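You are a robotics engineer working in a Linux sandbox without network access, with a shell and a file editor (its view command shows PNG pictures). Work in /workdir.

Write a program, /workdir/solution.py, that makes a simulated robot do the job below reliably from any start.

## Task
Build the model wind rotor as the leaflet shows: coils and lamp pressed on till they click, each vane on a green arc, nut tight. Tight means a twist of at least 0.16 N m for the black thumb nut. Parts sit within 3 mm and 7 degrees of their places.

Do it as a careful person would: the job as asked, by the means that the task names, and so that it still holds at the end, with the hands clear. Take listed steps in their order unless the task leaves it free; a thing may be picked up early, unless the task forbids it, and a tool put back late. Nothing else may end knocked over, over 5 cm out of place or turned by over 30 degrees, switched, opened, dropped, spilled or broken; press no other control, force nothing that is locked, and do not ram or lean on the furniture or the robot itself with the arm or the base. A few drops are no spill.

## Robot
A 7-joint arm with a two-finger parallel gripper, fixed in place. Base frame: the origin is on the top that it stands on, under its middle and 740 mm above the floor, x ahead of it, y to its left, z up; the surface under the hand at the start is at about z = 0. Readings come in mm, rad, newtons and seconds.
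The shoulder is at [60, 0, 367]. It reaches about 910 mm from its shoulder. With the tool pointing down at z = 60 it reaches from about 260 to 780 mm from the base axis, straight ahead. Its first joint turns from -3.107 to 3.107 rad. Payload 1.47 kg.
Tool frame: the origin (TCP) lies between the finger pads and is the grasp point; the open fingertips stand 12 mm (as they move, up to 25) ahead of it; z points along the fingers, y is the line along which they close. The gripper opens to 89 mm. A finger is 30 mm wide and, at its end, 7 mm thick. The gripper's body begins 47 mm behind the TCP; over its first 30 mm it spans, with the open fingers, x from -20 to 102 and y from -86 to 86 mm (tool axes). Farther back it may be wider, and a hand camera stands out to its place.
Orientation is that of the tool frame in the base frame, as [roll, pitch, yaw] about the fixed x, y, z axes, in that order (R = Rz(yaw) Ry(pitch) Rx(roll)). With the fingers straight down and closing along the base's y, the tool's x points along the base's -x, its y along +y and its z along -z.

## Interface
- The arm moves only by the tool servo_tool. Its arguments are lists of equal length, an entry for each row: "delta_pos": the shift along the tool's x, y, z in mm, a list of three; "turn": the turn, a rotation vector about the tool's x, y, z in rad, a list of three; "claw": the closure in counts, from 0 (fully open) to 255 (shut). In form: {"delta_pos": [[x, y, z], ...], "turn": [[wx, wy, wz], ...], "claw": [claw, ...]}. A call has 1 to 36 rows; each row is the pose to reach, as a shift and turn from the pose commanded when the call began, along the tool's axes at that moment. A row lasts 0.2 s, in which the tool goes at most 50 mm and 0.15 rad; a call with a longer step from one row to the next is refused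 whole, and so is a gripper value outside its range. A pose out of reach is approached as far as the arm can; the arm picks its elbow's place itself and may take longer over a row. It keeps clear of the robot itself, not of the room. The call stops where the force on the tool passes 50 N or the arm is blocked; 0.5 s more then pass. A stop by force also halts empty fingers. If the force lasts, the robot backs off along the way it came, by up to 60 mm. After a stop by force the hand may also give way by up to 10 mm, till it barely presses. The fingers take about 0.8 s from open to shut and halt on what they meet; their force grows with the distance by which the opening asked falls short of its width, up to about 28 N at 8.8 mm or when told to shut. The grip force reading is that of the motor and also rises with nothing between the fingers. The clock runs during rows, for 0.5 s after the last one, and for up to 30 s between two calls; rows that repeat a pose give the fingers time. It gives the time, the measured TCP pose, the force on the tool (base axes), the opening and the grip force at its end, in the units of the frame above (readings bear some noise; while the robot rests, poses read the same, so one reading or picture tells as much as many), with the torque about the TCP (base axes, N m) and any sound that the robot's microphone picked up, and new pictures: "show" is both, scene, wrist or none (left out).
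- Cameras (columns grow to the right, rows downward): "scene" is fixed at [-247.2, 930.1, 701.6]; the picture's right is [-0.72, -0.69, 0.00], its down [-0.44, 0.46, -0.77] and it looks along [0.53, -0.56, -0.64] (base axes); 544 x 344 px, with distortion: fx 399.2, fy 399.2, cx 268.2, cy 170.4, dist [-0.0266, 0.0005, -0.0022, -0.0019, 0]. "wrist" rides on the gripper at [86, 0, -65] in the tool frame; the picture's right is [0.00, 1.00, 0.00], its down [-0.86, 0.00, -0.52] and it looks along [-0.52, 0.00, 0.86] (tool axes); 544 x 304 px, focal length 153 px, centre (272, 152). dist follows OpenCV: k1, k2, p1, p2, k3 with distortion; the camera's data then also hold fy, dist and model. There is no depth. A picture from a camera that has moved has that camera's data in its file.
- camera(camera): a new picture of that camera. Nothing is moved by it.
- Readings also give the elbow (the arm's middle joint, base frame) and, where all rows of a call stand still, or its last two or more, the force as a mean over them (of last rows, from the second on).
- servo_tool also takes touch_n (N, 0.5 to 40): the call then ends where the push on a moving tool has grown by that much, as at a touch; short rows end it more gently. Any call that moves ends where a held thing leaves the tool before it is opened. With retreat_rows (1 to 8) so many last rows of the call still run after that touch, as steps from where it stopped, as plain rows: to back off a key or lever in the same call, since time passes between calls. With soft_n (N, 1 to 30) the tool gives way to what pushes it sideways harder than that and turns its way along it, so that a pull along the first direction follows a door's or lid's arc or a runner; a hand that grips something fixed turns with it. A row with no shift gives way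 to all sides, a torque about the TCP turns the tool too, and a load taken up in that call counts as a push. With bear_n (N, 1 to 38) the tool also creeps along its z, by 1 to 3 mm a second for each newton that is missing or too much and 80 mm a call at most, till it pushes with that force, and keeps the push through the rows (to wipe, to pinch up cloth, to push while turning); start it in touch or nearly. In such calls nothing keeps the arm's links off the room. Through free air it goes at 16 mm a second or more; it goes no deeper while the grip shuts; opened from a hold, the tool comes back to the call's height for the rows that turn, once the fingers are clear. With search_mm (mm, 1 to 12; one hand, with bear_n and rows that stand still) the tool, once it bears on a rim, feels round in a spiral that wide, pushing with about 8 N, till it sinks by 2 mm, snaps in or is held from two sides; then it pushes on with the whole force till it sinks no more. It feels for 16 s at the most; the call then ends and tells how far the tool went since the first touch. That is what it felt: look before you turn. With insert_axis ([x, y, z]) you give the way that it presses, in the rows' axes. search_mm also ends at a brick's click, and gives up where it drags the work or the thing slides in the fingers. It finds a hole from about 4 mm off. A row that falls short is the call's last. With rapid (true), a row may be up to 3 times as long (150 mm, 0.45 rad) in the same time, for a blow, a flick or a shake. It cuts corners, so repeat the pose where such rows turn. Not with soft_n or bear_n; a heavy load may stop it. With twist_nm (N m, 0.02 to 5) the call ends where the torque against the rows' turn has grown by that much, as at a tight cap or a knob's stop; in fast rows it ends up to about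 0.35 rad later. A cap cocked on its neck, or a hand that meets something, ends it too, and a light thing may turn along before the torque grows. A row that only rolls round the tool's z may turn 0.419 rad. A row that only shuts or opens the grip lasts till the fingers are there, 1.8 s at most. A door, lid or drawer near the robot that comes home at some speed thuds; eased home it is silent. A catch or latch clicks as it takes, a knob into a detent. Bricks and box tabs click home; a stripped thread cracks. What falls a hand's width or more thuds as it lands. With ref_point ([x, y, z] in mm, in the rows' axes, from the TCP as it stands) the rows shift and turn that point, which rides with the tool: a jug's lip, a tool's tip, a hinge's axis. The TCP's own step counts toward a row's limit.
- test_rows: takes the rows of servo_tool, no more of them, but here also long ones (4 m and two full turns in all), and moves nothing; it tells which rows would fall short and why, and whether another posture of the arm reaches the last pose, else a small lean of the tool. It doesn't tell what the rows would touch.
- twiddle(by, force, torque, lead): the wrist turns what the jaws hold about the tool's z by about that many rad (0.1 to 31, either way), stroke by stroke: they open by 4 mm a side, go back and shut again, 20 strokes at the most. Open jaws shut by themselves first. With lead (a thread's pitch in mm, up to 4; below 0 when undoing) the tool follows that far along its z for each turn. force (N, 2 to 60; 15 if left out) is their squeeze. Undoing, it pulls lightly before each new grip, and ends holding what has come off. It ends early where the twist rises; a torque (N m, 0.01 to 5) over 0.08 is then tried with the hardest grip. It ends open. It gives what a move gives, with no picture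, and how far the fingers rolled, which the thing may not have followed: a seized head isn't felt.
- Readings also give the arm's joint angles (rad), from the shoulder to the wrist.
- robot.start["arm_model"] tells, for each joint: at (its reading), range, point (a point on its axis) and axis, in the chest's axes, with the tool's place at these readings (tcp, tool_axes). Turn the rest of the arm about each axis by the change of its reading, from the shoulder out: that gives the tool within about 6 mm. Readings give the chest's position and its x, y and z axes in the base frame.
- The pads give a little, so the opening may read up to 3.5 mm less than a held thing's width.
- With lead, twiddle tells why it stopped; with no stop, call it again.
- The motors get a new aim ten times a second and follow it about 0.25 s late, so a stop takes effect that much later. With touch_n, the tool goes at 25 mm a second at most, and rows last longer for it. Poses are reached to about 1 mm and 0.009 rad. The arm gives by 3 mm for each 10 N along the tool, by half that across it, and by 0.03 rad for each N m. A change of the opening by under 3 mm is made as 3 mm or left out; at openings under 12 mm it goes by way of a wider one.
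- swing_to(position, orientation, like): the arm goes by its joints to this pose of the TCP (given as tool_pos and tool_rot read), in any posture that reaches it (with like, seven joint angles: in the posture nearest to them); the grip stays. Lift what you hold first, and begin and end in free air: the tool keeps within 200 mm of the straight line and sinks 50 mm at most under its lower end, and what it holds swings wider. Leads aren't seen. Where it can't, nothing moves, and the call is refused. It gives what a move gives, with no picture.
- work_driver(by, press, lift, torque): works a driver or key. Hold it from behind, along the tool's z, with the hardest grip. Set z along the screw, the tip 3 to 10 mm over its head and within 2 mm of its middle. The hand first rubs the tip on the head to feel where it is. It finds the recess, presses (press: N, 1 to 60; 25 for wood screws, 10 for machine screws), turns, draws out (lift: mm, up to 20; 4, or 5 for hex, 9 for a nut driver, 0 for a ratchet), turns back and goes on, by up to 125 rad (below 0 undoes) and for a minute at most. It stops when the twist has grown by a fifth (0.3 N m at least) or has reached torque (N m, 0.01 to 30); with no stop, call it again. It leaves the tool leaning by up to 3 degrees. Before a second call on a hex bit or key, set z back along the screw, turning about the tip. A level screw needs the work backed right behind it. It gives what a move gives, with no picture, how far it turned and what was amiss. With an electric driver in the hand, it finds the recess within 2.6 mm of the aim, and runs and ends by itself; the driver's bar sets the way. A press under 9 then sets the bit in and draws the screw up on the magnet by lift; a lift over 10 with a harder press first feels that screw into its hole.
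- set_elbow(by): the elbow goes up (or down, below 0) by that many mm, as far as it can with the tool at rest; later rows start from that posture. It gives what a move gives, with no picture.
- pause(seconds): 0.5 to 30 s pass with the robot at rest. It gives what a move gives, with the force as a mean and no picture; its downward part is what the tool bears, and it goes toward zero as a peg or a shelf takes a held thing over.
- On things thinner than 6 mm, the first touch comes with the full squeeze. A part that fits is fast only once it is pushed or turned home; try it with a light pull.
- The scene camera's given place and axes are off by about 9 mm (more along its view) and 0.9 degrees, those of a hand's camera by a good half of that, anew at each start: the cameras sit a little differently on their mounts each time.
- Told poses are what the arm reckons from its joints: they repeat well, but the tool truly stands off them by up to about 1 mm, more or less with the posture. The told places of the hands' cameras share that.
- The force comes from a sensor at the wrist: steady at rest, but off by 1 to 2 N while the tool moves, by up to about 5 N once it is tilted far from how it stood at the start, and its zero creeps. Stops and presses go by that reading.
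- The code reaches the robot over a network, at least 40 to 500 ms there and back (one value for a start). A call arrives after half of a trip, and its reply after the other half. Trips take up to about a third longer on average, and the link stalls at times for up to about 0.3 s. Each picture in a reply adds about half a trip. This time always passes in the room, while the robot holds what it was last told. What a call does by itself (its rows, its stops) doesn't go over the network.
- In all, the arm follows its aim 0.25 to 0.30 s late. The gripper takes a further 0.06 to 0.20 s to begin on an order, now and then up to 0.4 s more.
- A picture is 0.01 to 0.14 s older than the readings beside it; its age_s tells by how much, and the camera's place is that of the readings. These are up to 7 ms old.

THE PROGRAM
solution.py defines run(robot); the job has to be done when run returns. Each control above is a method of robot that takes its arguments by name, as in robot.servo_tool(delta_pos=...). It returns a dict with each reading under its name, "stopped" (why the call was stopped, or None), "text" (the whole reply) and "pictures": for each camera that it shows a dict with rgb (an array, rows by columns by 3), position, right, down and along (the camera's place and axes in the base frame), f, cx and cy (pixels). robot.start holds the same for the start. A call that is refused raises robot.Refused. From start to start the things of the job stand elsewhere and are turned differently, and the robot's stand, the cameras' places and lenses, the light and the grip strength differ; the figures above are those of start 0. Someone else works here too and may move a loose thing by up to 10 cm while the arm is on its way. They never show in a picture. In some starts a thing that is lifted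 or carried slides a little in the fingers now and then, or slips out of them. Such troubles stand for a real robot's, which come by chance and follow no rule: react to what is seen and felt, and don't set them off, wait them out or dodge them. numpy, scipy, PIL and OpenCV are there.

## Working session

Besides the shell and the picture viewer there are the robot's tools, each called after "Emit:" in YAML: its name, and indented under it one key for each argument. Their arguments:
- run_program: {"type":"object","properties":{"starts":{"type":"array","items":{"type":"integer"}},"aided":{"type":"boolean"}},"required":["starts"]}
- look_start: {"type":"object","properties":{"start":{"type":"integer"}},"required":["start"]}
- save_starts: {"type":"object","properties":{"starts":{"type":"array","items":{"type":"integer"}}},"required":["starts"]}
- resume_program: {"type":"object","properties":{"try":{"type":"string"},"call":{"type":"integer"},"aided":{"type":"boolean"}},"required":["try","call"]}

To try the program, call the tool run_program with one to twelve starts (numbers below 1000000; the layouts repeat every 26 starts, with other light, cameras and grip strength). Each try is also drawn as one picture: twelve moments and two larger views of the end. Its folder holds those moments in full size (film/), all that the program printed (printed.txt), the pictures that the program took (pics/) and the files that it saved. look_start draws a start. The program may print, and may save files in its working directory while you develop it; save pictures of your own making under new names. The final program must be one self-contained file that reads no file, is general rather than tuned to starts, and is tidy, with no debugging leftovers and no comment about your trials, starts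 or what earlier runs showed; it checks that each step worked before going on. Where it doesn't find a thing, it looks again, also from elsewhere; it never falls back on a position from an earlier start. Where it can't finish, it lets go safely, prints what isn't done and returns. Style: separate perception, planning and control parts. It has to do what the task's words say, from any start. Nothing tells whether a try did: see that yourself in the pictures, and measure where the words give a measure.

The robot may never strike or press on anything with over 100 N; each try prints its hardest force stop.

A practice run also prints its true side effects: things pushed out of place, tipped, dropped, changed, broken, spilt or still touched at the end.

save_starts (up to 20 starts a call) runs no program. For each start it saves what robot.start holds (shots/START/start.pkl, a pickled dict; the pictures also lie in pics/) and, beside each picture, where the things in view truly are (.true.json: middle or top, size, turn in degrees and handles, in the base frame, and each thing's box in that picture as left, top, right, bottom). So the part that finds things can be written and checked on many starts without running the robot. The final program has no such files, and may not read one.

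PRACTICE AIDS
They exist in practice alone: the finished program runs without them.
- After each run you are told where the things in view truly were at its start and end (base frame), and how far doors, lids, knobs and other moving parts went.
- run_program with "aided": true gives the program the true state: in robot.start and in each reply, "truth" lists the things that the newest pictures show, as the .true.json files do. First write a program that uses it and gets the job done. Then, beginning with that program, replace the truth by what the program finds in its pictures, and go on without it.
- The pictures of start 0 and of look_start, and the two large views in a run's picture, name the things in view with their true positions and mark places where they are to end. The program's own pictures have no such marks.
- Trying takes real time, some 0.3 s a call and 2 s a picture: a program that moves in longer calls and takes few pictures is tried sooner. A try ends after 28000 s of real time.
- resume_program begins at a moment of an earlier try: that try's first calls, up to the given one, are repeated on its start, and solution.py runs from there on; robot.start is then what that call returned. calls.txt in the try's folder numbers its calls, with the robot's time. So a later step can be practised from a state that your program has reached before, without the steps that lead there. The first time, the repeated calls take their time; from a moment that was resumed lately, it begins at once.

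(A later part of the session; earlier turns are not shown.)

```bash
cd /workdir && cat src/c_search.py
```

```text
# ======================================================================================
# Perception: finding things in a chart of the table
# ======================================================================================

def band(inner, outer, x0=0.0):
    return lambda x, y: (np.hypot(x - x0, y) >= inner) & (np.hypot(x - x0, y) < outer)


def patch(half_x, y0, y1):
    return lambda x, y: (abs(x) < half_x) & (y > y0) & (y < y1)


def border(half_x, half_y, inner, outer):
    return lambda x, y: abs(np.maximum(abs(x) - half_x, abs(y) - half_y) - (inner + outer) / 2) < (outer - inner) / 2


class Pattern:
    """How a thing looks from above at height z: regions that have a tone and regions that lack one."""

    def __init__(self, z, size, period, has, lacks):
        self.z, self.size, self.has, self.lacks = z, size, has, lacks
        self.cell = 2 if size < 35 else 4 if size < 100 else 8
        self.yaws = np.arange(0, period, min(0.4, 1.5 * self.cell / size)) if period else [0.0]

    def kernel(self, region, yaw):
        count = math.ceil(self.size / self.cell) * 2 + 1
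        x, y = np.meshgrid(*[(shares(3 * count) - 0.5) * count * self.cell] * 2)
        inside = region(x * math.cos(yaw) + y * math.sin(yaw), y * math.cos(yaw) - x * math.sin(yaw))
        return (inside.reshape(count, 3, count, 3).sum((1, 3)) / inside.sum()).astype(np.float32)


class Chart:
    """The tones of the table from above, merged from several views, in cells of 2 mm."""

    def __init__(self, views, low, high, screens=()):
        self.views, self.screens, self.layers = views, screens, {}
        self.low = np.array(low[:2], float)
        self.counts = np.ceil((np.array(high[:2]) - self.low) / 8).astype(int) * 4

    def grid(self, z, cell):
        x, y = (self.low[k] + (np.arange(self.counts[k] * 2 // cell) + 0.5) * cell for k in (0, 1))
        return np.stack(np.broadcast_arrays(x[None], y[:, None], z), -1)

    def layer(self, z):
        if z not in self.layers:
            coarse, fine = self.grid(z, 8), self.grid(z, 2)
            total, weights = np.zeros(fine.shape[:2] + (len(TONES),), np.float32), np.full(fine.shape[:2], 1e-9)
            for view in self.views:
                steep = unit(view.eye - coarse)[..., 2]
                seen = steep > 0.4
                seen[seen] = view.shows(coarse[seen], self.screens)
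                weight = cv2.resize(ndimage.binary_erosion(seen, border_value=1) * steep ** (6 if z < 40 else 1), None, fx=4, fy=4)
                used = weight > 0
                uv = view.project(fine[used])
                total[used] += np.hstack([sample(some, uv) for some in np.dsplit(view.tones, 3)]) * weight[used, None]
                weights += weight
            self.layers[z] = (total / weights[..., None]).clip(0, 1).astype(np.float32)
        return self.layers[z]

    def find(self, pattern, count, known=()):
        """The likeliest places of the pattern outside the known things, as (score, flat pose)."""
        grid, maps, found = self.grid(0, pattern.cell), {}, []
        free = np.ones(grid.shape[:2], np.uint8)
        for thing in known:
            corners = (thing.points[:, :2] - self.low) / pattern.cell
            cv2.fillConvexPoly(free, cv2.convexHull(corners.astype(np.int32)), 0)
        for tone, _ in pattern.has + pattern.lacks:
            layer = self.layer(pattern.z)[..., TONES.index(tone)]
            maps[tone] = cv2.resize(layer, free.shape[::-1], interpolation=cv2.INTER_AREA) * free
        kernels = [[(tone, pattern.kernel(region, yaw)) for tone, region in pattern.has + pattern.lacks]
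                   for yaw in pattern.yaws]
        for turn in range(count):
            if turn == 0 or pattern.cell > 2:
                means = np.array([[cv2.filter2D(maps[tone], -1, kernel, borderType=cv2.BORDER_CONSTANT)
                                   for tone, kernel in row] for row in kernels])
                scores = means[:, :len(pattern.has)].prod(1) * (1 - means[:, len(pattern.has):]).prod(1)
            scores *= free
            k, row, column = np.unravel_index(scores.argmax(), scores.shape)
            found.append((scores.max(), flat_pose(grid[row, column], pattern.yaws[k])))
            local = carry(inverse(found[-1][1]), grid)
            free[norm(local) < 18] = 0
            tone, region = pattern.has[0]
            maps[tone][ndimage.binary_dilation(region(local[..., 0], local[..., 1]), iterations=2)] *= 0.3
        return [(score, pose) for score, pose in found if score > 0.04]


def board_pattern(bare):
    return Pattern(12, 235, math.pi, [("wood", border(135, 155, -18, -2))] + [("wood", border(135, 155, -bare, -2))] * 2,
                   [("wood", border(135, 155, 2, 18))] * 2)


def round_pattern(z, inner, outer, *tones):
    around = band(outer + 3, outer * 1.2 + 7)
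    return Pattern(z, outer * 1.2 + 7, 0, [(tone, band(inner, outer - 1)) for tone in tones] + [("ground", around)],
                   [(tones[0], around)])


def lying_vane(z, half_length):
    return Pattern(z, 62, math.pi, [("green", patch(half_length, -19, 19))] * 2, [("green", border(43, 21, 4, 12))])


LYING_LAMP = Pattern(21, 26, 2 * math.pi, [("yellow", band(0, 8, 7)), ("white", band(0, 8, -9))],
                     [("yellow", band(20, 26)), ("white", band(20, 26))])
LYING_VANE = lying_vane(21, 42)
DARK_RING, YELLOW_RING = round_pattern(21, 0, 13.5, "dark", "spot"), round_pattern(21, 0, 11, "yellow")
PATTERNS = {GREEN_PLATE: round_pattern(12, 0, 72, "green"), WHITE_PLATE: round_pattern(12, 20, 72, "white"),
            DISC: Pattern(12, 70, 0, [("dark", band(0, 26)), ("dark", band(45, 52)), ("ground", band(55, 68))], [("ground", band(0, 50))]),
            BASE: Pattern(21, 150, math.pi, [("slate", border(100, 75, -30, -2)), ("ground", border(100, 75, 3, 18))], []),
            COLLAR: round_pattern(12, 4, 11, "red"),
            TUBE: Pattern(75, 18, 0, [("spot", band(0, 8)), ("ground", band(11, 17))], [("ground", band(0, 7)), ("spot", band(11, 17))]),
            COIL: DARK_RING, NUT: DARK_RING, BEARING: YELLOW_RING, LAMP: YELLOW_RING,
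            VANE_BOARD: board_pattern(135), DISC_BOARD: board_pattern(18)}
LYING_PATTERNS = {VANE: LYING_VANE, LAMP: LYING_LAMP}

# Turns about a shape's own axis that a pattern cannot tell apart.
QUARTER = np.arange(0, 90, 15) * DEG
LOOKALIKE_TURNS = {BASE: (0, math.pi), VANE_BOARD: (0, math.pi), VANE: np.arange(8) * math.pi / 4,
                   GREEN_PLATE: QUARTER, WHITE_PLATE: QUARTER, DISC: QUARTER}

# The share of a part in some tone at which it is ruled out, and at which it is fully believed.
TINTS = {VANE: ("green", 0.02, 0.09), GREEN_PLATE: ("green", 0.2, 0.5), COLLAR: ("red", 0.1, 0.4), NUT: ("dark", 0.1, 0.4),
         LAMP: ("yellow", 0.1, 0.3), BEARING: ("yellow", 0.1, 0.3), COIL: ("green", 0.25, 0.1), TUBE: ("green", 0.9, 0.6)}
LYING_VANE_TINT = "green", 0.5, 0.97


def best_views(thing, views, screens, count=3):
    points = carry(thing.pose, thing.shape.points[::1 + len(thing.shape.points) // 30])
    points = points[points[:, 2] < points[:, 2].min() + 100]
    worth = [view.shows(points, screens).mean() ** 2 / norm(view.eye - points.mean(0)) ** 2 for view in views]
    return [views[k] for k in np.argsort(worth)[::-1][:count] if worth[k] >= 0.25 * max(worth)]


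def credit(thing, views, others=()):
    """How well the views bear the thing's edges and its colour out, from 0 to 1."""
    score = np.mean([agreement(thing, view, others) for view in views]) * ramp(thing.points[:, 2].min(), -13, -3)
    if thing.shape in TINTS:
        tone, none, full = LYING_VANE_TINT if thing.shape is VANE and not thing.upright else TINTS[thing.shape]
        points = carry(thing.pose, thing.shape.core)
        found = [sample(view.tones[..., TONES.index(tone)], view.project(points[view.shows(points, others)])) for view in views]
        score *= ramp(np.concatenate(found + [[0]]).clip(0, 1).mean(), none, full)
    return score


def face_base(base, views):
    """Turns the base round if the lamp's pin and its label show at the opposite corner."""
    corner = np.array([(x, y, BASE_TOP) for x in range(34, 88) for y in range(-69, -48)])
    base.pose = max((base.pose @ turn for turn in turns(2)),
                    key=lambda pose: np.median([sample(view.rgb, view.project(carry(pose, corner))).std(0).sum() for view in views]))


def settle(shape, poses, views, give, others=(), reach=4):
    """Fits the shape from each of the poses and their lookalikes, and returns the best (credit, thing)."""
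    trials = [Thing(shape, turned(pose, pose[:3, 2] * turn, carry(pose, shape.middle)))
              for pose in poses for turn in LOOKALIKE_TURNS.get(shape, [0])]
    for thing in trials:
        fit([thing], views, give, np.geomspace(reach, 2, 4), others)
    best = max(trials, key=lambda thing: credit(thing, views, others))
    fit([best], views, give, (2, 1.5), others)
    return credit(best, views, others), best


def track(thing, views, others, span):
    """The motion of a thing that is seen to have been slid by up to span and turned a little; else None."""
    before = credit(thing, views, others)
    if before > 0.45 or np.mean([view.shows(thing.points, others).mean() for view in views]) < 0.4:
        return None
    along = np.linspace(-span, span, 21 + span // 2)
    shifts = np.array([(x, y, 0) for x in along for y in along if math.hypot(x, y) < span])
    trials = [Thing(thing.shape, turned(thing.pose, EZ * angle, thing.middle))
              for angle in (shares(thing.shape.size / 10) - 0.5) * 0.5]
    for trial in trials:
        trial.pose = shifted(trial.pose, shifts[sum(view.match(trial, shifts, others) for view in views).argmax()])
        fit([trial], views, FLAT, (4, 3, 2, 1.5), others)
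    best = max(trials, key=lambda trial: credit(trial, views, others))
    DBG.say('track', thing.shape.name, before, credit(best, views, others), best.middle - thing.middle, DBG.error(best))  #DBG
    moved = credit(best, views, others) > max(0.5, before + 0.2) and apart(best.middle, thing.middle) > span / 9
    return best.pose @ inverse(thing.pose) if moved else None


def close_fit(thing, views, others):
    """The (credit, thing) that close views show at a thing's place; one that stands is level unless they show otherwise."""
    shape, foot = thing.shape, thing.points[:, 2].min()
    if thing.upright:
        level = turned(thing.pose, np.cross(thing.pose[:3, 2], EZ) * np.sign(thing.pose[2, 2]), thing.middle)
        foot = Thing(shape, level).points[:, 2].min()
        floors = (0, BOARD_TOP) if foot < BOARD_TOP + 3 and shape is not VANE else [foot]
        trials = [(settle(shape, [shifted(level, EZ * (z - foot))], views, FLAT, others, 8), z) for z in floors]
        (score, seen), _ = max(trials, key=lambda trial: trial[0][0] - 0.02 * abs(trial[1] - foot))
    else:
        score, seen = settle(shape, [thing.pose], views, FREE, others, 8)
    if thing.upright or score < 0.5:
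        poses = [seen.pose]
        if shape.radius < 16 and score < 0.5:
            under = at_height(seen.middle, foot)
            poses += [shifted(turn @ lying_poses(shape)[0], under) for turn in turns(12)] + [make_pose(under)]
        loose_score, loose = settle(shape, poses, views, FREE, others, 8)
        if loose_score > score + 0.15 and loose.points[:, 2].min() > -6:
            return loose_score, loose
    return score, seen


def held_pose(load, views, others, may_tip):
    """The pose of a load in the tool's frame; it may have slid downward and tipped between the pads."""
    def score(pose, view):
        seen = Thing(load.shape, view.tool @ pose)
        frame = axes_from(seen.middle - view.eye, view.tool[:3, 1])
        fit([seen], [view], [0.5, 0.3, 3, 0.002, 0.002, 0.002], (2, 1.5, 1.5), others, frame=frame)
        return agreement(seen, view, others)

    def trial(slide, tip):
        pose = turned(shifted(load.pose, -tool[2, :3] * slide), EY * tip * DEG, EZ * 18)
        return np.mean([score(pose, view) for view in views]) - 0.07 * (bool(slide) + bool(tip)) - 0.004 * (slide + abs(tip)), pose

    tool = views[0].tool
    trials = [trial(slide, tip) for slide in range(0, 13, 2) for tip in ((0, 4, -4, 8, -8) if may_tip else [0])]
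    best, pose = max(trials, key=lambda found: found[0])
    seen = Thing(load.shape, tool @ (pose if best > 0.3 else load.pose))
    if load.shape in SLABS:
        fit([seen], views[:1], [2, 2, 2, 0.03, 0.03, 0.03], (3, 2, 1.5), others)
    DBG.note(load=inverse(tool) @ seen.pose, shape=load.shape.name)  #DBG
    off = inverse(tool @ load.pose) @ seen.pose; DBG.say('load', [int(100 * t) for t in (trials[0][0], best, 0, 0)], carry(off, load.shape.middle) - load.shape.middle, rotvec(off) / DEG, DBG.error(Thing(load.shape, views[-1].tool @ inverse(tool) @ seen.pose)))  #DBG
    return inverse(tool) @ seen.pose


def rotor_turn(things, views, others):
    """The turn about the first thing's axis that lays all the things best on the views."""
    def motion(angle):
        return turned(np.eye(4), EZ * angle, things[0].middle)

    def score(angle):
        return sum(credit(Thing(thing.shape, motion(angle) @ thing.pose), views, others) for thing in things) - 0.02 * abs(angle)

    return motion(max(np.arange(-180, 180, 2) * DEG, key=score))


def search(chart, scene, shapes, lying=False):
    """Finds things of these shapes, which share a pattern, as far as they are there."""
    pattern = (LYING_PATTERNS if lying else PATTERNS)[shapes[0]]
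    boards = scene.all(VANE_BOARD, DISC_BOARD)
    known = [thing for thing in scene.things if thing.shape not in (TABLE, BACKDROP) and thing not in boards]
    spare = 0 if pattern is LYING_VANE else {2: 7, 4: 2, 8: 1}[pattern.cell]
    table = []
    for likeness, spot in chart.find(pattern, len(shapes) + spare, boards if shapes[0] in (VANE_BOARD, DISC_BOARD) else known):
        if pattern.cell < 8:
            spot = shifted(spot, EZ * scene.floor(place_of(spot)))
            likeness /= 1 + (min([apart(board.middle, place_of(spot)) for board in boards] or [0]) / 380) ** 6
        row = {}
        for shape in set(shapes):
            pose = spot @ lying_poses(shape)[0] if lying else spot
            views = best_views(Thing(shape, pose), chart.views, chart.screens)
            score, thing = settle(shape, [pose], views, FREE if lying else FLAT, chart.screens)
            row[shape] = score * likeness ** 0.5, thing
        table.append([row[shape] for shape in shapes])
    scores = np.array([[score for score, _ in row] for row in table]).reshape(-1, len(shapes))
    chosen = [table[i][j] for i, j in zip(*linear_sum_assignment(scores, maximize=True))]
    DBG.found = sorted(scores.max(1), reverse=True)  #DBG
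    return [thing for score, thing in chosen if score > 0.1]


def scan(views, scene, shape, goal):
    """The likeliest poses of a part by its outline alone: on its way into the goal, or at rest anywhere in sight."""
    def best(pose, shifts):
        thing = Thing(shape, pose)
        near = sorted(views, key=lambda view: norm(view.project(thing.middle) - view.centre * [1, 0.7]))[:2]
        scores = np.mean([view.match(thing, shifts, [scene.stand]) for view in near], 0)
        return scores.max(), Thing(shape, shifted(pose, shifts[scores.argmax()]))

    rests = [] if shape is VANE else [np.eye(4)]
    if shape.radius < 16:
        count = 48 if shape is TUBE else 16
        rests += [turn @ lying_poses(shape)[0] for turn in turns(count)[:count if shape is LAMP else count // 2]]
    hits = [best(goal.anchor.pose @ seat, np.outer(np.arange(0, goal.rise + 2, 2), EZ)) for seat in goal.seats[:8]]
    cells = np.array([(x, y, 0) for x in range(-24, 25, 2) for y in range(-24, 25, 2)])
    for x, y in itertools.product(*(range(low, high, 50) for low, high in zip(*WORKSPACE))):
        if any(apart(view.eye, (x, y)) < 0.9 * view.eye[2] for view in views):
            shifts = cells + np.outer(scene.floor(cells + (x, y, 0)), EZ)
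            hits += [best(shifted(rest, (x, y, 0)), shifts) for rest in rests]
    hits = (thing for _, thing in sorted(hits, key=lambda hit: -hit[0]) if not scene.is_taken(thing))
    return [settle(shape, [thing.pose], best_views(thing, views, [scene.stand]), FLAT, scene.screens(thing), 3)[1]
            for thing in itertools.islice(hits, 12)]


def strays(views, scene):
    """The likeliest poses of a vane that stands in a holder, lies on other things or leans on them."""
    screens = scene.all(STAND, LEAFLET, VANE, GREEN_PLATE)
    chart = Chart(views, *WORKSPACE, screens)
    found = [Thing(VANE, board.pose @ seat) for board in scene.all(VANE_BOARD) for seat in HOLDER_SEATS]
    for vane in found:
        fit([vane], best_views(vane, views, screens), FLAT, (5, 3, 2), screens)
    for z in 20, 38, 55, 72:
        for _, spot in chart.find(lying_vane(z, 36), 1):
            poses = [shifted(spot, EZ * (z - 5)) @ spin(EY * (slope + math.pi / 2)) @ make_pose(-VANE.middle) for slope in (0, 0.45, -0.45)]
            found.append(settle(VANE, poses, best_views(Thing(VANE, poses[0]), views, screens), FREE, screens, 6)[1])
    return found


def candidates(views, scene, shape, goal):
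    """Where a part that is missing may be, the likeliest first."""
    chart, found = Chart(views, *WORKSPACE, scene.all(STAND, LEAFLET)), scan(views, scene, shape, goal)
    for lying, patterns in enumerate((PATTERNS, LYING_PATTERNS)):
        found += search(chart, scene, [shape], lying) if shape in patterns else []
    found += strays(views, scene) if shape is VANE else []
    scores = {thing: credit(thing, best_views(thing, views, chart.screens), scene.screens(thing))
              for thing in found if not scene.is_taken(thing)}
    found = [thing for thing in sorted(scores, key=scores.get, reverse=True) if scores[thing] > 0.2]
    DBG.say('candidates', [(np.round(t.middle), t.upright, round(scores[t], 2)) for t in found[:5]])  #DBG
    return [thing for k, thing in enumerate(found) if all(norm(thing.middle - other.middle) > 12 for other in found[:k])]


def find_leaflet(views, scene):
    """Finds the leaflet, which stands behind the gap between the boards and parallel to them."""
    boards = scene.all(VANE_BOARD, DISC_BOARD)
    gap = np.mean([place_of(board.pose) for board in boards], 0)
    bench = flat_pose(gap, yaw_of(boards[0].pose) + math.pi * ((gap - SHOULDER) @ boards[0].pose[:3, 1] < 0))
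    poses = [bench @ make_pose((x, y, 0)) for x in range(-100, 101, 20) for y in range(150, 231, 10)]
    views = best_views(Thing(LEAFLET, poses[len(poses) // 2]), views, [scene.stand])
    return settle(LEAFLET, poses, views, FLAT * [1, 1, 1, 1, 1, 0.02], [scene.stand])[1]


def take_white(views, screens):
    """Sets the camera's white by the white plate, which is the brightest big disc on a darker ground."""
    grid = Chart(views, *WORKSPACE).grid(12, 8)
    colours = np.zeros(grid.shape)
    nearest = np.full(grid.shape[:2], math.inf)
    for view in views:
        closer = (apart(grid, view.eye) < nearest) & view.shows(grid.reshape(-1, 3), screens).reshape(nearest.shape)
        colours[closer], nearest[closer] = sample(view.rgb, view.project(grid[closer])), apart(grid[closer], view.eye)
    pattern, light = Pattern(12, 100, 0, [], []), colours.min(-1)
    inside, around = (pattern.kernel(region, 0) > 0 for region in (band(24, 66), band(78, 94)))
    score = ndimage.percentile_filter(light, 25, footprint=inside) - ndimage.percentile_filter(light, 75, footprint=around)
    plate = apart(grid, grid[np.unravel_index(score.argmax(), score.shape)]) < 62
    views[0].camera.white = np.median(colours[plate], 0)


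def calibrate(plate, far, close, screens):
    """Finds how the camera sits on the hand from views of a plate, and tells whether they all agree."""
    camera, trials = far[0].camera, []
    rough = camera.error
    for shift in SIDESTEPS[:9]:
        camera.error, seen = rough + np.append(0.2 * shift @ camera.mount[:3, :3], np.zeros(3)), Thing(plate.shape, plate.pose)
        fit([seen], far, FLAT, (6, 4, 2), screens)
        fit([seen], far + close, FLAT, (10, 8, 6, 4, 3, 2, 1.5), screens, calibrate=True)
        trials.append(([agreement(seen, view, screens) for view in close], camera.error, seen.pose))
    scores, camera.error, plate.pose = max(trials, key=lambda trial: min(trial[0]))
    camera.clarity = np.clip(camera.clarity * np.mean(scores) / 0.78, 0.7, 1.05)
    DBG.say('calibrated', camera.error[:3], camera.error[3:] / DEG, np.array(scores) * 100, [int(100 * min(t[0])) for t in trials])  #DBG
    return min(scores) > 0.75 * max(scores) > 0.3


def take_stock(views, scene, wanted):
    """Adds to the scene what it lacks of the wanted shapes, as far as the views show it."""
    chart = None
    for shapes, lying in SEARCH_ORDER:
        lacking = [shape for shape in shapes for _ in range(wanted.count(shape) - len(scene.all(shape)))]
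        if lacking:
            if chart is None or chart.screens != scene.all(STAND, LEAFLET):
                chart = Chart(views, *WORKSPACE, scene.all(STAND, LEAFLET))
            scene.things += search(chart, scene, lacking, lying)
            DBG.stock.append((shapes[0].name[:3], [int(100 * x) for x in DBG.found]))  #DBG


WORKSPACE = (-400, -850), (950, 850)
SEARCH_ORDER = [((VANE_BOARD,), False), ((DISC_BOARD,), False), ((BASE,), False),
                ((GREEN_PLATE,), False), ((WHITE_PLATE,), False), ((DISC,), False),
                ((VANE,), True), ((LAMP,), True), ((LAMP, BEARING), False), ((COIL, NUT), False),
                ((COLLAR,), False), ((TUBE,), False)]
```

```bash
cd /workdir && cat src/d_planning.py src/d_qgrips.py
```

```text
# ======================================================================================
# Planning: the arm's postures, free room and routes
# ======================================================================================

SHOULDER = np.array([60.0, 0.0, 367.0])
UPPER_ARM, FOREARM, WRIST = np.array([[52.5, 0, 293], [-77.5, 0, 342.5], [-76, 0, 247]])
LOWEST_JOINTS = np.array([-2.9, -1.5, -1, 0.62, -1.5, -1.55, -2.97])
HIGHEST_JOINTS = np.array([2.9, 1.9, 1, 3.155, 1.5, 2.95, 2.97])
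ARM_RADIUS, CEILING, ROUTE_MARGIN = 50.0, 310.0, 20.0
FOREARM_BALLS = np.concatenate([[(0, 30, 0), (0, -30, 0)], np.linspace((-77.5, 0, 70), FOREARM, 8)])
HOUSING_BALLS = np.array([(0, -48, 0), (0, -45, -40), (0, -25, -90)])
WRIST_BALLS = np.array([(-76, 0, -25), (-76, 0, 10), (-38, 0, 0)])
SLABS = {VANE_BOARD: BOARD_TOP, DISC_BOARD: BOARD_TOP, BASE: BASE_TOP, DISC: 8.6, WHITE_PLATE: PLATE, GREEN_PLATE: PLATE}
SIDESTEPS = [np.zeros(3)] + [heading(k * math.pi / 4) * length for length in (35, 70) for k in range(8)]


def arm_chain(joints):
    """The middles of balls that fill the arm from its elbow on, and the tool's pose, at these joint angles."""
    turns = [rotation(axis * angle) for axis, angle in zip((EZ, EY, EZ, EY, EZ, EY, EZ), joints)]
    upper = turns[0] @ turns[1] @ turns[2]
    fore = upper @ turns[3]
    last = fore @ turns[4] @ turns[5]
    elbow = SHOULDER + upper @ UPPER_ARM
    wrist = elbow + fore @ FOREARM
    balls = [elbow + FOREARM_BALLS @ fore.T, wrist + HOUSING_BALLS @ (fore @ turns[4]).T, wrist + WRIST_BALLS @ last.T]
    return np.concatenate(balls), make_pose(wrist + last @ WRIST, last @ turns[6] * [-1, -1, 1])


def posture(pose):
    """The joint angles, elbow up and wrist unflipped, that give the tool this pose; else None."""
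    x, y, z, tcp = pose[:3].T
    roll = np.linspace(-math.pi, math.pi, 121)
    offset = np.outer(np.cos(roll), x) - np.outer(np.sin(roll), y)
    wrist = tcp - WRIST[2] * z + WRIST[0] * offset - SHOULDER
    upper, fore, span = norm(UPPER_ARM), norm(FOREARM), norm(wrist)
    swing, slope = np.arctan2(wrist[:, 1], wrist[:, 0]), np.arccos(wrist[:, 2] / span)
    at_shoulder = np.arccos(((upper ** 2 + span ** 2 - fore ** 2) / (2 * upper * span)).clip(-1, 1))
    at_wrist = np.arccos(((fore ** 2 + span ** 2 - upper ** 2) / (2 * fore * span)).clip(-1, 1))
    lift = slope - at_shoulder - math.atan2(UPPER_ARM[0], UPPER_ARM[2])
    pitch = slope + at_wrist - math.atan2(FOREARM[0], FOREARM[2])
    along = heading(swing) * np.sin(pitch)[:, None] + np.outer(np.cos(pitch), EZ)
    side, hinge = heading(swing + math.pi / 2), np.cross(offset, z)
    twist = np.arctan2((hinge * np.cross(along, side)).sum(1), (hinge * side).sum(1))
    bend = np.arctan2((offset * along).sum(1), along @ z)
    joints = np.column_stack([swing, lift, 0 * roll, pitch - lift, twist, bend, roll])
    misfit = (along * hinge).sum(1)
    roots = np.flatnonzero(misfit[:-1] * misfit[1:] <= 0)
    if not len(roots):
        return None
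    k = roots[np.abs(twist[roots]).argmin()]
    found = joints[k] + (joints[k + 1] - joints[k]) * misfit[k] / (misfit[k] - misfit[k + 1] + 1e-15)
    return found if np.all((found > LOWEST_JOINTS) & (found < HIGHEST_JOINTS)) and norm(wrist[k, :2]) > 110 else None


def tool_down(position, side, lean=0.0):
    """The tool pointing down with its camera toward the heading side, and leaning that way."""
    return flat_pose(position, side) @ spin(EY * lean) @ spin(EX * math.pi)


def high_posture(joints, radius):
    """A posture with the tool high up and pointing down, and the first and the last joint as in these."""
    raised = posture(tool_down(at_height(SHOULDER + EX * radius, CEILING), 0))
    return np.concatenate([joints[:1], raised[1:6], joints[6:]])


def strain(joints):
    """How awkward a posture is: 0 at ease, about 1 near a limit."""
    return (joints[4] / 1.3) ** 4 + (joints[6] / 2.9) ** 8 + max(0, 1.1 - joints[3]) + max(0, joints[3] - 2.95) * 4 + max(0, 0.35 - abs(joints[5])) * 3


class Scene:
    """What is known to stand on the table, and the tool's poses at which something went wrong."""

    def __init__(self):
        self.table, self.stand = Thing(TABLE, np.eye(4)), Thing(STAND, np.eye(4))
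        self.things, self.mishaps = [self.table, self.stand], []

    def all(self, *shapes):
        return [thing for thing in self.things if thing.shape in shapes]

    def loose(self, *shapes):
        return [thing for thing in self.all(*shapes) if not thing.carrier]

    def built(self, *shapes):
        return [thing for thing in self.all(*shapes) if thing.carrier]

    def screens(self, thing):
        """The things that may hide this one."""
        return [other for other in self.things if other is not thing and other.shape not in (TABLE, BACKDROP, VANE_BOARD, DISC_BOARD)
                and apart(other.middle, thing.middle) < other.shape.size + thing.shape.size + 80]

    def shift(self, thing, motion):
        """Moves a thing and all that is built on it."""
        thing.pose = motion @ thing.pose
        for rider in self.things:
            if rider.carrier is thing:
                self.shift(rider, motion)

    def drag(self, board, motion):
        """Moves a board or the base, and all that lies on it or is built on it."""
        for thing in self.loose(*GRIPS):
            if thing.gap(board, 3) < 3:
                thing.pose, thing.views = motion @ thing.pose if self.floor(thing.middle) else thing.pose, []
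        self.shift(board, motion)

    def floor(self, points):
        """The height of the topmost flat face under each point."""
        heights = np.zeros(np.shape(points)[:-1])
        for slab in self.all(*SLABS):
            inside = slab.shape.solids[0].distance(carry(inverse(slab.pose), points) * [1, 1, 0] + EZ) < 0
            heights = np.maximum(heights, inside * (slab.pose[2, 3] + SLABS[slab.shape]))
        return heights

    def is_taken(self, thing):
        """Whether something known fills the place where this part is thought to be."""
        return (thing.points[:, 2].min() < -7 or any(thing.gap(other, 1) < -3 for other in self.all(BACKDROP))
                or any(thing.gap(other, 1) < -3 - 3 * (other.shape in SLABS) or norm(thing.middle - other.middle) < 8
                       for other in self.screens(thing) if other.shape is not BASE))

    def rest(self, thing):
        """Raises a thing that was seen to reach into what it lies on."""
        if not thing.level and not (thing.shape is VANE and thing.upright):
            depth = -min(thing.gap(floor, 0.1) for floor in self.all(TABLE, VANE_BOARD, DISC_BOARD))
            thing.pose = shifted(thing.pose, EZ * depth)

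    def covers(self, thing):
        """Whether another loose thing lies on this one."""
        lifted = [Thing(thing.shape, shifted(thing.pose, EZ * height)) for height in (6, 12, 18)]
        return any(other.middle[2] > thing.middle[2] and min(body.gap(other, 1) for body in lifted) < -0.8
                   for other in self.screens(thing) if not other.upright)

    def room(self, body, limit, ignore=()):
        for thing in self.things:
            if limit > 0 and thing not in ignore:
                limit = body.gap(thing, limit)
        return limit

    def clearance(self, pose, opening, load=None, limit=30.0, ignore=()):
        """The free room round the hand, the arm and a load, which is a thing posed in the tool's frame."""
        joints = posture(pose)
        if joints is None:
            return -math.inf
        limit = self.room(Thing(hand_shape(round(opening)), pose), limit, ignore)
        if load:
            limit = self.room(Thing(load.shape, pose @ load.pose), limit, ignore)
        balls = arm_chain(joints)[0]
        for thing in self.things:
            if thing.pose[2, 3] + thing.shape.height > 100:
                room = thing.shape.distance(carry(inverse(thing.pose), balls), 90) - ARM_RADIUS
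                limit = min(limit, 4 * room + 10 if thing.shape is BACKDROP else room)  # the backdrop has its own margin
        return limit

    def is_free(self, poses, opening, load, margin, ignore=()):
        return all(self.clearance(pose, opening, load, margin, ignore) >= margin for pose in poses)

    def exits(self, pose, opening, load=None):
        """Ways into free room as (corner, end): straight up or, failing that, first aside."""
        margin = np.clip(self.clearance(pose, opening, load) - 1, 0.1, 5)
        for aside in SIDESTEPS:
            ends = [shifted(pose, aside)]
            if not self.is_free(steps(pose, ends[0], 18, 1), opening, load, margin):
                continue
            while ends[-1][2, 3] < CEILING - 5:
                above = shifted(ends[-1], EZ * min(45, CEILING - ends[-1][2, 3]))
                if not self.is_free(steps(ends[-1], above, 23, 1), opening, load, margin):
                    break
                ends.append(above)
            found = [(ends[0], end) for end in ends if self.is_free([end], opening, load, ROUTE_MARGIN)]
            if found:
                return found
        return []

    def route(self, start, goal, opening, load=None):
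        """The lowest free way as (way out, legs by the joints, way in), or None."""
        def leg(first, last):
            joints = np.linspace(first, last, 2 + int(norm((last - first) * [1.5, 1.5, 1, 1, 1, 1, 0.6]) / 0.11))
            return [arm_chain(angles)[1] for angles in joints[1:]]

        pairs = sorted(itertools.product(self.exits(start, opening, load), self.exits(goal, opening, load)),
                       key=lambda pair: sum(end[2, 3] ** 2 for _, end in pair))
        for stops, radius in [((), 0)] + list(itertools.product(([0.5], [0, 1]), (380, 300, 460))):
            for way_out, way_in in pairs:
                first, last = posture(way_out[1]), posture(way_in[1])
                postures = [first] + [high_posture(first + (last - first) * share, radius) for share in stops] + [last]
                legs = [leg(*ends) for ends in zip(postures, postures[1:])]
                legs[-1][-1] = way_in[1]
                if self.is_free(sum(legs, []), opening, load, ROUTE_MARGIN):
                    return way_out, legs, way_in
        return None

    def is_open(self, pose, opening, load=None):
        """Whether a way leads from the pose to high above the table."""
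        return self.route(pose, arm_chain(high_posture(posture(pose), 300))[1], opening, load) is not None


# ======================================================================================
# Planning: grips, places and viewpoints
# ======================================================================================

PLAY = 10  # how much wider than a part the fingers open


class Grip:
    """The tool's pose in an upright part's frame, given by how far out and up a corner of the fingertips lies."""

    def __init__(self, width, lean, out, up, corner=15, side=0, cost=0.0, roll=0, aside=0):
        axes = tool_down((0, 0, 0), side * DEG, lean * DEG)
        self.pose = shifted(axes, heading(side * DEG) * out + EY * aside + EZ * up - carry(axes, (corner, 0, finger_tip(width))))
        self.pose, self.width, self.cost = self.pose @ spin(EZ * roll * DEG), width, cost


class Grasp:
    """A way to take a thing: a grip, from which the tool may be skewed as far as the shutting fingers put right."""

    def __init__(self, thing, grip, pose, skew):
        self.thing, self.grip, self.cost = thing, grip, grip.cost + 4 * abs(skew) + abs((pose @ grip.pose)[2, 1])
        self.opening = grip.width / math.cos(skew) + 30 * abs(math.tan(skew)) + PLAY
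        self.hold = inverse(thing.pose) @ turned(pose @ grip.pose, EZ * skew, carry(pose @ grip.pose, EZ * 20))

    @property
    def pose(self):
        return self.thing.pose @ self.hold

    def above(self, distance):
        """The pose from which the open fingers come down on both sides of the thing."""
        return shifted(self.pose, unit(EZ - self.pose[:3, 1] * self.pose[2, 1]) * distance)


def chord_grips(leans, ups, rolls=(0, 12, -12, 25, -25)):
    """Grips on a vane's two posts, also with the pads turned about its length."""
    return [Grip(2 * (POST * math.cos(turn * DEG) + POST_RADIUS), lean, -depth - POST * abs(math.sin(turn * DEG)), up, -15, side + turn,
                 abs(lean - leans[0][0]) / 40 + 1.5 / depth + abs(up - ups[0]) / 60 + (turn / 20) ** 2, roll)
            for lean, roll in leans for depth in (8, 3, 1.3) for up in ups for side in (90, -90) for turn in rolls]


CHORD_GRIPS = chord_grips([(45, 0), (32, 0), (56, 0), (54, 180)], (22, 33, 10))
TOP_GRIPS = [Grip(20, lean, -9 * math.tan(lean * DEG), VANE_END - 18, 0, side, abs(abs(lean) - 12) / 60,
                  aside=(VANE_APEX - POST_RADIUS) / 2) for lean in (12, -12, 0, 20, -20) for side in (0, 180)]
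GRIPS = {LAMP: [Grip(21, 0, 15, 4), Grip(21, 18, 15, 1, cost=0.1)]
         + [Grip(21, lean, out + less, -3, cost=abs(lean - 35) / 60 + less / 6 + 0.2, roll=roll)
            for lean, out, roll in ((35, 16, 0), (45, 13, 0), (55, 9, 0), (54, 9, 180)) for less in (0, 2, 4)],
         COIL: [Grip(26, 20, 12, 2), Grip(26, 33, 14, 2, cost=0.2)],
         BEARING: [Grip(22, 33, 14, 5)], DISC: [Grip(22, 33, 15, 10.5)], WHITE_PLATE: [Grip(32, 33, 15, 7.5)],
         TUBE: [Grip(18, 33, 16, 40), Grip(18, 45, 14, 40, cost=0.4)], VANE: TOP_GRIPS,
         GREEN_PLATE: [Grip(28, lean, 15, 8, side=side, cost=lean / 30) for lean in (0, 10) for side in range(0, 90, 15)],
         COLLAR: [Grip(22, 0, 15, 2), Grip(22, 10, 13, 1.5, cost=0.3)], NUT: [Grip(30, 0, 15, 3)]}
PRESSING = [Grip(0, 0, 15, 0), Grip(0, 20, 0, 0, cost=0.2), Grip(0, 33, 0, 0, cost=0.5)]
LEANS = list(itertools.product((0, 20, 35, 50), (0, 180)))
PULLING = [Grip(0, lean, 0, 0, cost=abs(lean - 20) / 60, roll=roll) for lean, roll in LEANS]


@functools.lru_cache(maxsize=None)
def standing_grips(shape):
    """Grips with which a part can be stood on a free place, however it stands or lies now."""
    if shape is VANE:
        return CHORD_GRIPS
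    usual = GRIPS[shape][0]
    up = carry(usual.pose, (15, 0, finger_tip(usual.width)))[2]
    grips = [Grip(usual.width, lean, min(15, 0.5 * (shape.height - up) / math.tan(lean * DEG + 0.01)), up, cost=lean / 60, roll=roll)
             for lean, roll in LEANS]
    for lean, roll in itertools.product((35, 45, 55), (0, 180)) if shape.radius < 16 else ():
        out = 30 * math.cos(lean * DEG) + 1.5 - shape.radius
        up = min(8, shape.height / 2 - 1) - out * math.tan(lean * DEG)
        grips.append(Grip(usual.width, lean, out, up, cost=1 + abs(lean - 45) / 40, roll=roll))
    return grips


@functools.lru_cache(maxsize=None)
def laying_grips(shape):
    """Grips with which a part that lies can be laid on a free place."""
    if shape is VANE:
        leans = [(90, 0), (90, 180), (72, 0), (72, 180), (40, 180)]
        return CHORD_GRIPS + chord_grips(leans, (15, 40, 60), (0, 12, -12, 25, -25, 38, -38))
    across = [Grip(GRIPS[shape][0].width, 90 - lean, -depth, shape.height / 2 + up - lean / 5, -15, 0, lean / 60 + 2 / depth, roll)
              for lean, roll in LEANS for depth in (shape.radius - 2.5, 3) for up in (15, 6)]
    lengthwise = [Grip(shape.height, 90, -depth, shape.height / 2, 0, 0, 0.3 + abs(aside) / 20 + 0.5 / depth, roll, aside)
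                  for roll in (90, -90) for aside in (0, 6, -6, 10, -10) for depth in (shape.radius - 3, 0.5)]
    return across + lengthwise


def alike(thing):
    """The poses at which a thing looks and fits as it does at its own."""
    if thing.shape is VANE:
        return [thing.pose, thing.pose @ spin(EY * math.pi)]
    if thing.shape in SLABS:
        return [thing.pose @ turn for turn in turns(4)]
    poses = [thing.pose]
    if thing.shape is not LAMP:
        poses.append(thing.pose @ make_pose(EZ * thing.shape.height, rotation(EX * math.pi)))
    if thing.upright:
        return [pose @ turn for pose in poses for turn in turns(24) if pose[2, 2] > 0]
    return [make_pose(place_of(pose), axes_from(pose[:3, 2], EZ)) @ spin(EZ * roll * DEG)
            for pose in poses for roll in (0, 14, -14, 28, -28)]


def effort(scene, poses, opening, ignore=()):
    """How tight and awkward these poses are for the hand and the arm; infinite where they won't do."""
    total = 0.0
    for pose in poses:
        room = scene.clearance(pose, opening, None, 20, ignore)
        if room < 0.3:
            return math.inf
        total += 3 / (room + 1) - 3 / 21 + strain(posture(pose))
    return total / len(poses) + sum(max(np.divide(difference(poses[0], mishap), (170, 0.45))) < 1 for mishap in scene.mishaps)


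def best_first(options, effort_of):
    """Yields the items of (cost, item) pairs by cost plus effort, and works an effort out only when it matters."""
    heap = sorted((cost, k, False, item) for k, (cost, item) in enumerate(options))
    while heap and heap[0][0] < math.inf:
        cost, k, whole, item = heapq.heappop(heap)
        if whole:
            yield item
        else:
            heapq.heappush(heap, (cost + effort_of(item), k, True, item))


class Goal:
    """Seats on an anchor, how high above them a part first meets a pin or a hole, and how high it is let go."""

    def __init__(self, anchor, seats, rise, drop=0.0):
        self.anchor, self.seats, self.rise, self.drop = anchor, seats, rise, drop

    def seat_of(self, thing):
        """The pose of the seat on which the thing has come down, if any."""
        for pose in (self.anchor.pose @ seat for seat in self.seats):
            off = thing.middle - carry(pose, thing.shape.middle)
            if thing.upright and norm(off[:2]) < 3.5 and -6 < off[2] < 3 + self.drop / 3:
                return pose
        return None

    def ranked(self, scene, load, opening):
        """Yields (effort, seat) for the seats that the load can be brought to, the best first."""
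        def total(k):
            efforts[k] = effort(scene, column(ends[k], heights), opening)
            return efforts[k]

        heights, efforts = np.linspace(self.drop, self.rise + 10, 3 + int(self.rise / 30)), {}
        ends = [self.anchor.pose @ seat @ inverse(load.pose) for seat in self.seats]
        postures = [posture(shifted(end, EZ * self.drop)) for end in ends]
        for k in best_first([(strain(joints), k) for k, joints in enumerate(postures) if joints is not None], total):
            if scene.is_open(shifted(ends[k], EZ * heights[-1]), opening, load):
                yield efforts[k], self.seats[k]


def all_grasps(thing, grips, most_skew):
    return [Grasp(thing, grip, pose, skew * DEG) for pose in alike(thing) for grip in grips
            if (pose @ grip.pose)[2, 2] < -0.3 for skew in ([0] if thing.upright else range(-most_skew, most_skew + 1, 13))]


def taking_effort(scene, grasp):
    taking = effort(scene, [grasp.above(distance) for distance in (0.7, 8, 25, 50)], grasp.opening, [grasp.thing])
    shutting = np.arange(grasp.grip.width, grasp.opening - 3, 12) if taking < math.inf else ()
    return taking if all(scene.is_free([grasp.above(0.7)], opening, None, 0.3, [grasp.thing]) for opening in shutting) else math.inf


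def grasps(scene, things, grips, goal, most_skew):
    """Yields the grasps with which one of the things can be brought to the goal, the best first."""
    @functools.lru_cache(maxsize=None)
    def placing(grip):
        load = Thing(things[0].shape, inverse(grip.pose))
        return next(goal.ranked(scene, load, grip.width + PLAY), [math.inf])[0]

    def total(grasp):
        taking = taking_effort(scene, grasp)
        return taking + placing(grasp.grip) if taking < math.inf else taking

    options = [(grasp.cost, grasp) for thing in things if not scene.covers(thing) for grasp in all_grasps(thing, grips, most_skew)]
    return (grasp for grasp in itertools.islice(best_first(options, total), 30) if scene.is_open(grasp.above(45), grasp.opening))


def stopover(scene, shape, anchor, seats, grips, rise, drop):
    """A goal made of those seats that are free and from which one of the grips takes the part again."""
    def serves(thing):
        return (scene.room(thing, 5, scene.all(TABLE, VANE_BOARD, DISC_BOARD)) >= 5
                and any(taking_effort(scene, grasp) < 2.5 + len(scene.mishaps) for grasp in all_grasps(thing, grips, 0)))

    return Goal(anchor, [seat for seat in seats if serves(Thing(shape, anchor.pose @ seat))], rise, drop)


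def crowding(scene, points, spared=None):
    """How hemmed in these places are: about 1 where the hand just has room."""
    total = 0
    for thing in scene.things[1:]:
        is_board = thing.shape in (VANE_BOARD, DISC_BOARD)
        room = np.min([solid.distance(carry(inverse(thing.pose), points)) for solid in thing.shape.solids[is_board:]], 0)
        total += (min(130, 45 + thing.top[2] * (not is_board)) / room.clip(1)) ** 4 * (thing is not spared)
    return total


def remoteness(points):
    return abs(apart(points, SHOULDER) - 430) / 120


def free_spots(scene, near):
    """The three handiest flat places with room round them, among the things on the table."""
    grid = np.array([(x, y, 0.0) for x, y in itertools.product(*(range(low, high, 15) for low, high in zip(*WORKSPACE)))])
    known = Delaunay(np.concatenate([thing.points[:, :2] for thing in scene.all(STAND, VANE_BOARD, DISC_BOARD)]))
    grid = grid[known.find_simplex(grid[:, :2]) >= 0]
    grid[:, 2] = scene.floor(grid)
    bother = apart(grid, near) / 400 + remoteness(grid) ** 2 + crowding(scene, grid) + 100 * (grid[:, 2] > BOARD_TOP + 1)
    spots = []
    for _ in range(3):
        spots.append(make_pose(grid[bother.argmin()]))
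        bother[apart(grid, place_of(spots[-1])) < 60] = math.inf
    return spots


def pulls(scene, thing):
    """Yields (pose of the shut fingers on the thing, shift) for sliding it to a handier place, the best first."""
    def bother(shift):
        return remoteness(thing.middle + shift) ** 3 + crowding(scene, thing.middle + shift, thing) ** 0.5

    def slides(shift):
        way = steps(thing.pose, shifted(thing.pose, shift), 3, 1)
        return all(Thing(thing.shape, shifted(pose, EZ)).gap(other, 0.1) > least for other, least in gaps.items() for pose in way)

    gaps = {other: thing.gap(other, 0.1) - 0.7 for other in scene.things[1:] if other is not thing and other.shape is not BACKDROP}
    shifts = [heading(azimuth(thing.pose[:3, 2]) + angle) * length for angle in np.arange(0, 360, 10) * DEG for length in (25, 50, 100)]
    crests = [thing.top + thing.pose[:3, 2] * along for along in ((0, 28, -28) if thing.shape is VANE else [0])]
    touches = [(finger.cost, make_pose(crest) @ turn @ finger.pose) for finger in PULLING for turn in turns(24) for crest in crests]
    better = [shift for shift in sorted(shifts, key=bother) if bother(shift) < bother(0)]
    for shift in itertools.islice(filter(slides, better), 8):
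        def trouble(pose):
            return effort(scene, column(pose, (0, -4, 30)) + [shifted(pose, shift * share) for share in (0.3, 0.6, 1)], 0, [thing])

        ahead = [(cost - carry(pose, EZ * finger_tip(0)) @ unit(shift) / 60, pose) for cost, pose in touches]
        yield from ((pose, shift) for pose in itertools.islice(best_first(ahead, trouble), 2))


def detours(scene, things):
    """Yields (things, grips, goal, most skew) for bringing one of the things to where it stands, or lies, better."""
    shape, spots = things[0].shape, free_spots(scene, things[0].middle)
    if shape is VANE:
        stand = stopover(scene, shape, scene.all(VANE_BOARD)[0], HOLDER_SEATS, TOP_GRIPS, PIN_LENGTH, 0)
    else:
        stand = stopover(scene, shape, scene.table, [spot @ turn for spot in spots for turn in turns(12)], GRIPS[shape], 9, 9)
    yield things, standing_grips(shape), stand, 0 if shape is VANE else 13
    lying = [thing for thing in things if not thing.upright]
    if lying:
        as_now = shifted(lying[0].pose, -at_height(lying[0].middle, lying[0].points[:, 2].min()))
        seats = [spot @ turn @ pose for spot in spots for turn in turns(8) for pose in lying_poses(shape) + alike(Thing(shape, as_now))[:2]]
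        handy = sorted(standing_grips(shape), key=lambda grip: grip.cost)[:20]
        yield lying, laying_grips(shape), stopover(scene, shape, scene.table, seats, handy, 6, 6), 26


def viewpoints(point, height, offset, joints):
    """Yields tool poses that high above the point and that far beside it, the handiest first."""
    def bother(pose):
        angles = posture(pose)
        return math.inf if angles is None else strain(angles) + 0.3 * abs(angles[6] - joints[6])

    outward, options = azimuth(point - SHOULDER), []
    for side, lean in itertools.product(outward + np.arange(-150, 151, 30) * DEG, np.array([0, 15, 30, 45, -20, -35]) * DEG):
        pose = tool_down(point + EZ * height - heading(side) * offset, side)
        options.append((3 * abs(lean), turned(pose, heading(outward - math.pi / 2) * lean, point)))
    return best_first(options, bother)
```

```bash
cd /workdir && cat src/e_control.py
```

```text
# ======================================================================================
# Control
# ======================================================================================

class Setback(Exception):
    """A step did not work as planned."""


class Surprise(Setback):
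    """A thing has slipped or moved, through no fault of the plan."""


class Arm:
    """Turns poses in the base frame into the robot's rows, and keeps its latest readings."""

    def __init__(self, robot):
        self.robot, self.claw, self.clicks, self.holds, self.trail = robot, 0, 0, 0, []
        self.read(robot.start)

    def read(self, reply):
        self.aim = self.pose = make_pose(reply["tool_pos"], Rotation.from_euler("xyz", reply["tool_rot"]).as_matrix())
        self.force, self.torque = np.array(reply["ft_force"], float), np.array(reply["torque"], float)
        self.opening, self.joints, self.reply = reply["opening"], np.array(reply["joint angles"]), reply
        self.trail.append(self.pose)
        self.listen(reply)
        DBG.reply(reply)  #DBG
        if self.holds and (self.opening < self.holds / 2 or "left the tool" in reply["text"]):
            self.holds = 0
            raise Surprise("a part slipped out of the fingers")

    def listen(self, reply):
        self.clicks += sum(row.count("snap") for row in reply.get("text", "").splitlines() if row.startswith("heard"))

    def act(self, control, **arguments):
        self.read(getattr(self.robot, control)(**arguments))

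    def rows(self, poses):
        local = [inverse(self.aim) @ pose for pose in poses]
        return dict(delta_pos=[place_of(pose).tolist() for pose in local], turn=[rotvec(pose).tolist() for pose in local],
                    claw=[self.claw] * len(poses))

    def reaches(self, poses):
        reply = self.robot.test_rows(**self.rows(poses[::-1][::1 + len(poses) // 36][::-1]))
        if "would fall short" in reply: DBG.say(reply["would fall short"][:200], posture(poses[-1]))  #DBG
        return "would fall short" not in reply

    def send(self, poses, **options):
        """Makes one call and tells whether its rows ran to their end."""
        self.act("servo_tool", **self.rows(poses), **options)
        done = not self.reply["stopped"] and "out of reach" not in self.reply["text"]
        if done and "bear_n" not in options:
            self.aim = blend(poses[-1], self.pose, 0.2 if norm(self.force) < 4 else 0)
        return done

    def follow(self, poses, speed=200.0, **options):
        """Goes through the poses and tells whether the tool got to the last."""
        rows = []
        for pose in poses:
            last = rows[-1] if rows else self.aim
            if pose is poses[-1] or max(np.divide(difference(last, pose), (1.5, 0.01))) > 1:
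                rows += steps(last, pose, speed * 0.2, 0.12)
        while rows:
            count = len(list(itertools.takewhile(lambda row: difference(self.aim, row)[1] < 2.2, rows[:36])))
            if not self.send(rows[:count], **options):
                return False
            rows = rows[count:]
        return True

    def move(self, pose, speed=100.0):
        if not self.follow([pose], speed):
            raise Setback("the arm was stopped on its way")

    def feel(self, pose, force=4.0, speed=25.0, **options):
        """Moves slowly, ending at a touch; tells whether the tool got there untouched."""
        return self.follow([pose], speed, touch_n=force, **options)

    def search(self, force, radius):
        """Bears down and feels round for a hole."""
        self.send([self.aim] * 2, bear_n=force, search_mm=radius, insert_axis=(-self.aim[2, :3]).tolist())

    def roll(self, angle, **options):
        """Turns the tool about its own axis."""
        self.send([self.aim @ spin(EZ * part) for part in np.linspace(0, angle, 2 + int(abs(angle) / 0.2))[1:]], **options)

    def trim(self, pose):
        """Takes out what the tool stands off the pose, in free air."""
        for _ in range(3):
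            if max(np.divide(difference(self.pose, pose), (0.55, 0.006))) > 1:
                self.aim = blend(self.aim, self.pose, 0.7)
                self.feel(pose, 6)

    def open_to(self, opening):
        claw = int(np.clip(round(255 * (1 - opening / 90)), 0, 255))
        if claw != self.claw:
            self.claw = claw
            self.send([self.aim])

    def swing(self, pose):
        angles = Rotation.from_matrix(pose[:3, :3]).as_euler("xyz")
        self.act("swing_to", position=place_of(pose).tolist(), orientation=angles.tolist(), like=posture(pose).tolist())
        if self.reply["stopped"]:
            raise Setback("the arm was stopped on its way")
        if abs(self.joints - posture(pose)).max() > .5: DBG.say('POSTURE', self.joints, posture(pose), place_of(pose))  #DBG
        self.aim, self.trail = pose, [pose]

    def cross(self, poses):
        """Goes along the poses by the joints, which keeps the elbow up; tells whether the arm could."""
        for piece in np.array_split(poses, 1 + len(poses) // 14):
            try:
                self.swing(piece[-1])
            except self.robot.Refused as why:
                DBG.say('swing refused', why, self.joints, posture(piece[-1]))  #DBG
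                if not self.reaches(list(piece)):
                    return False
                if not self.follow(list(piece)):
                    raise Setback("the arm was stopped on its way")
        return True

    def picture(self):
        reply = self.robot.camera(camera="wrist")
        self.listen(reply)
        DBG.picture(self, reply)  #DBG
        return reply["pictures"]["wrist"]
```

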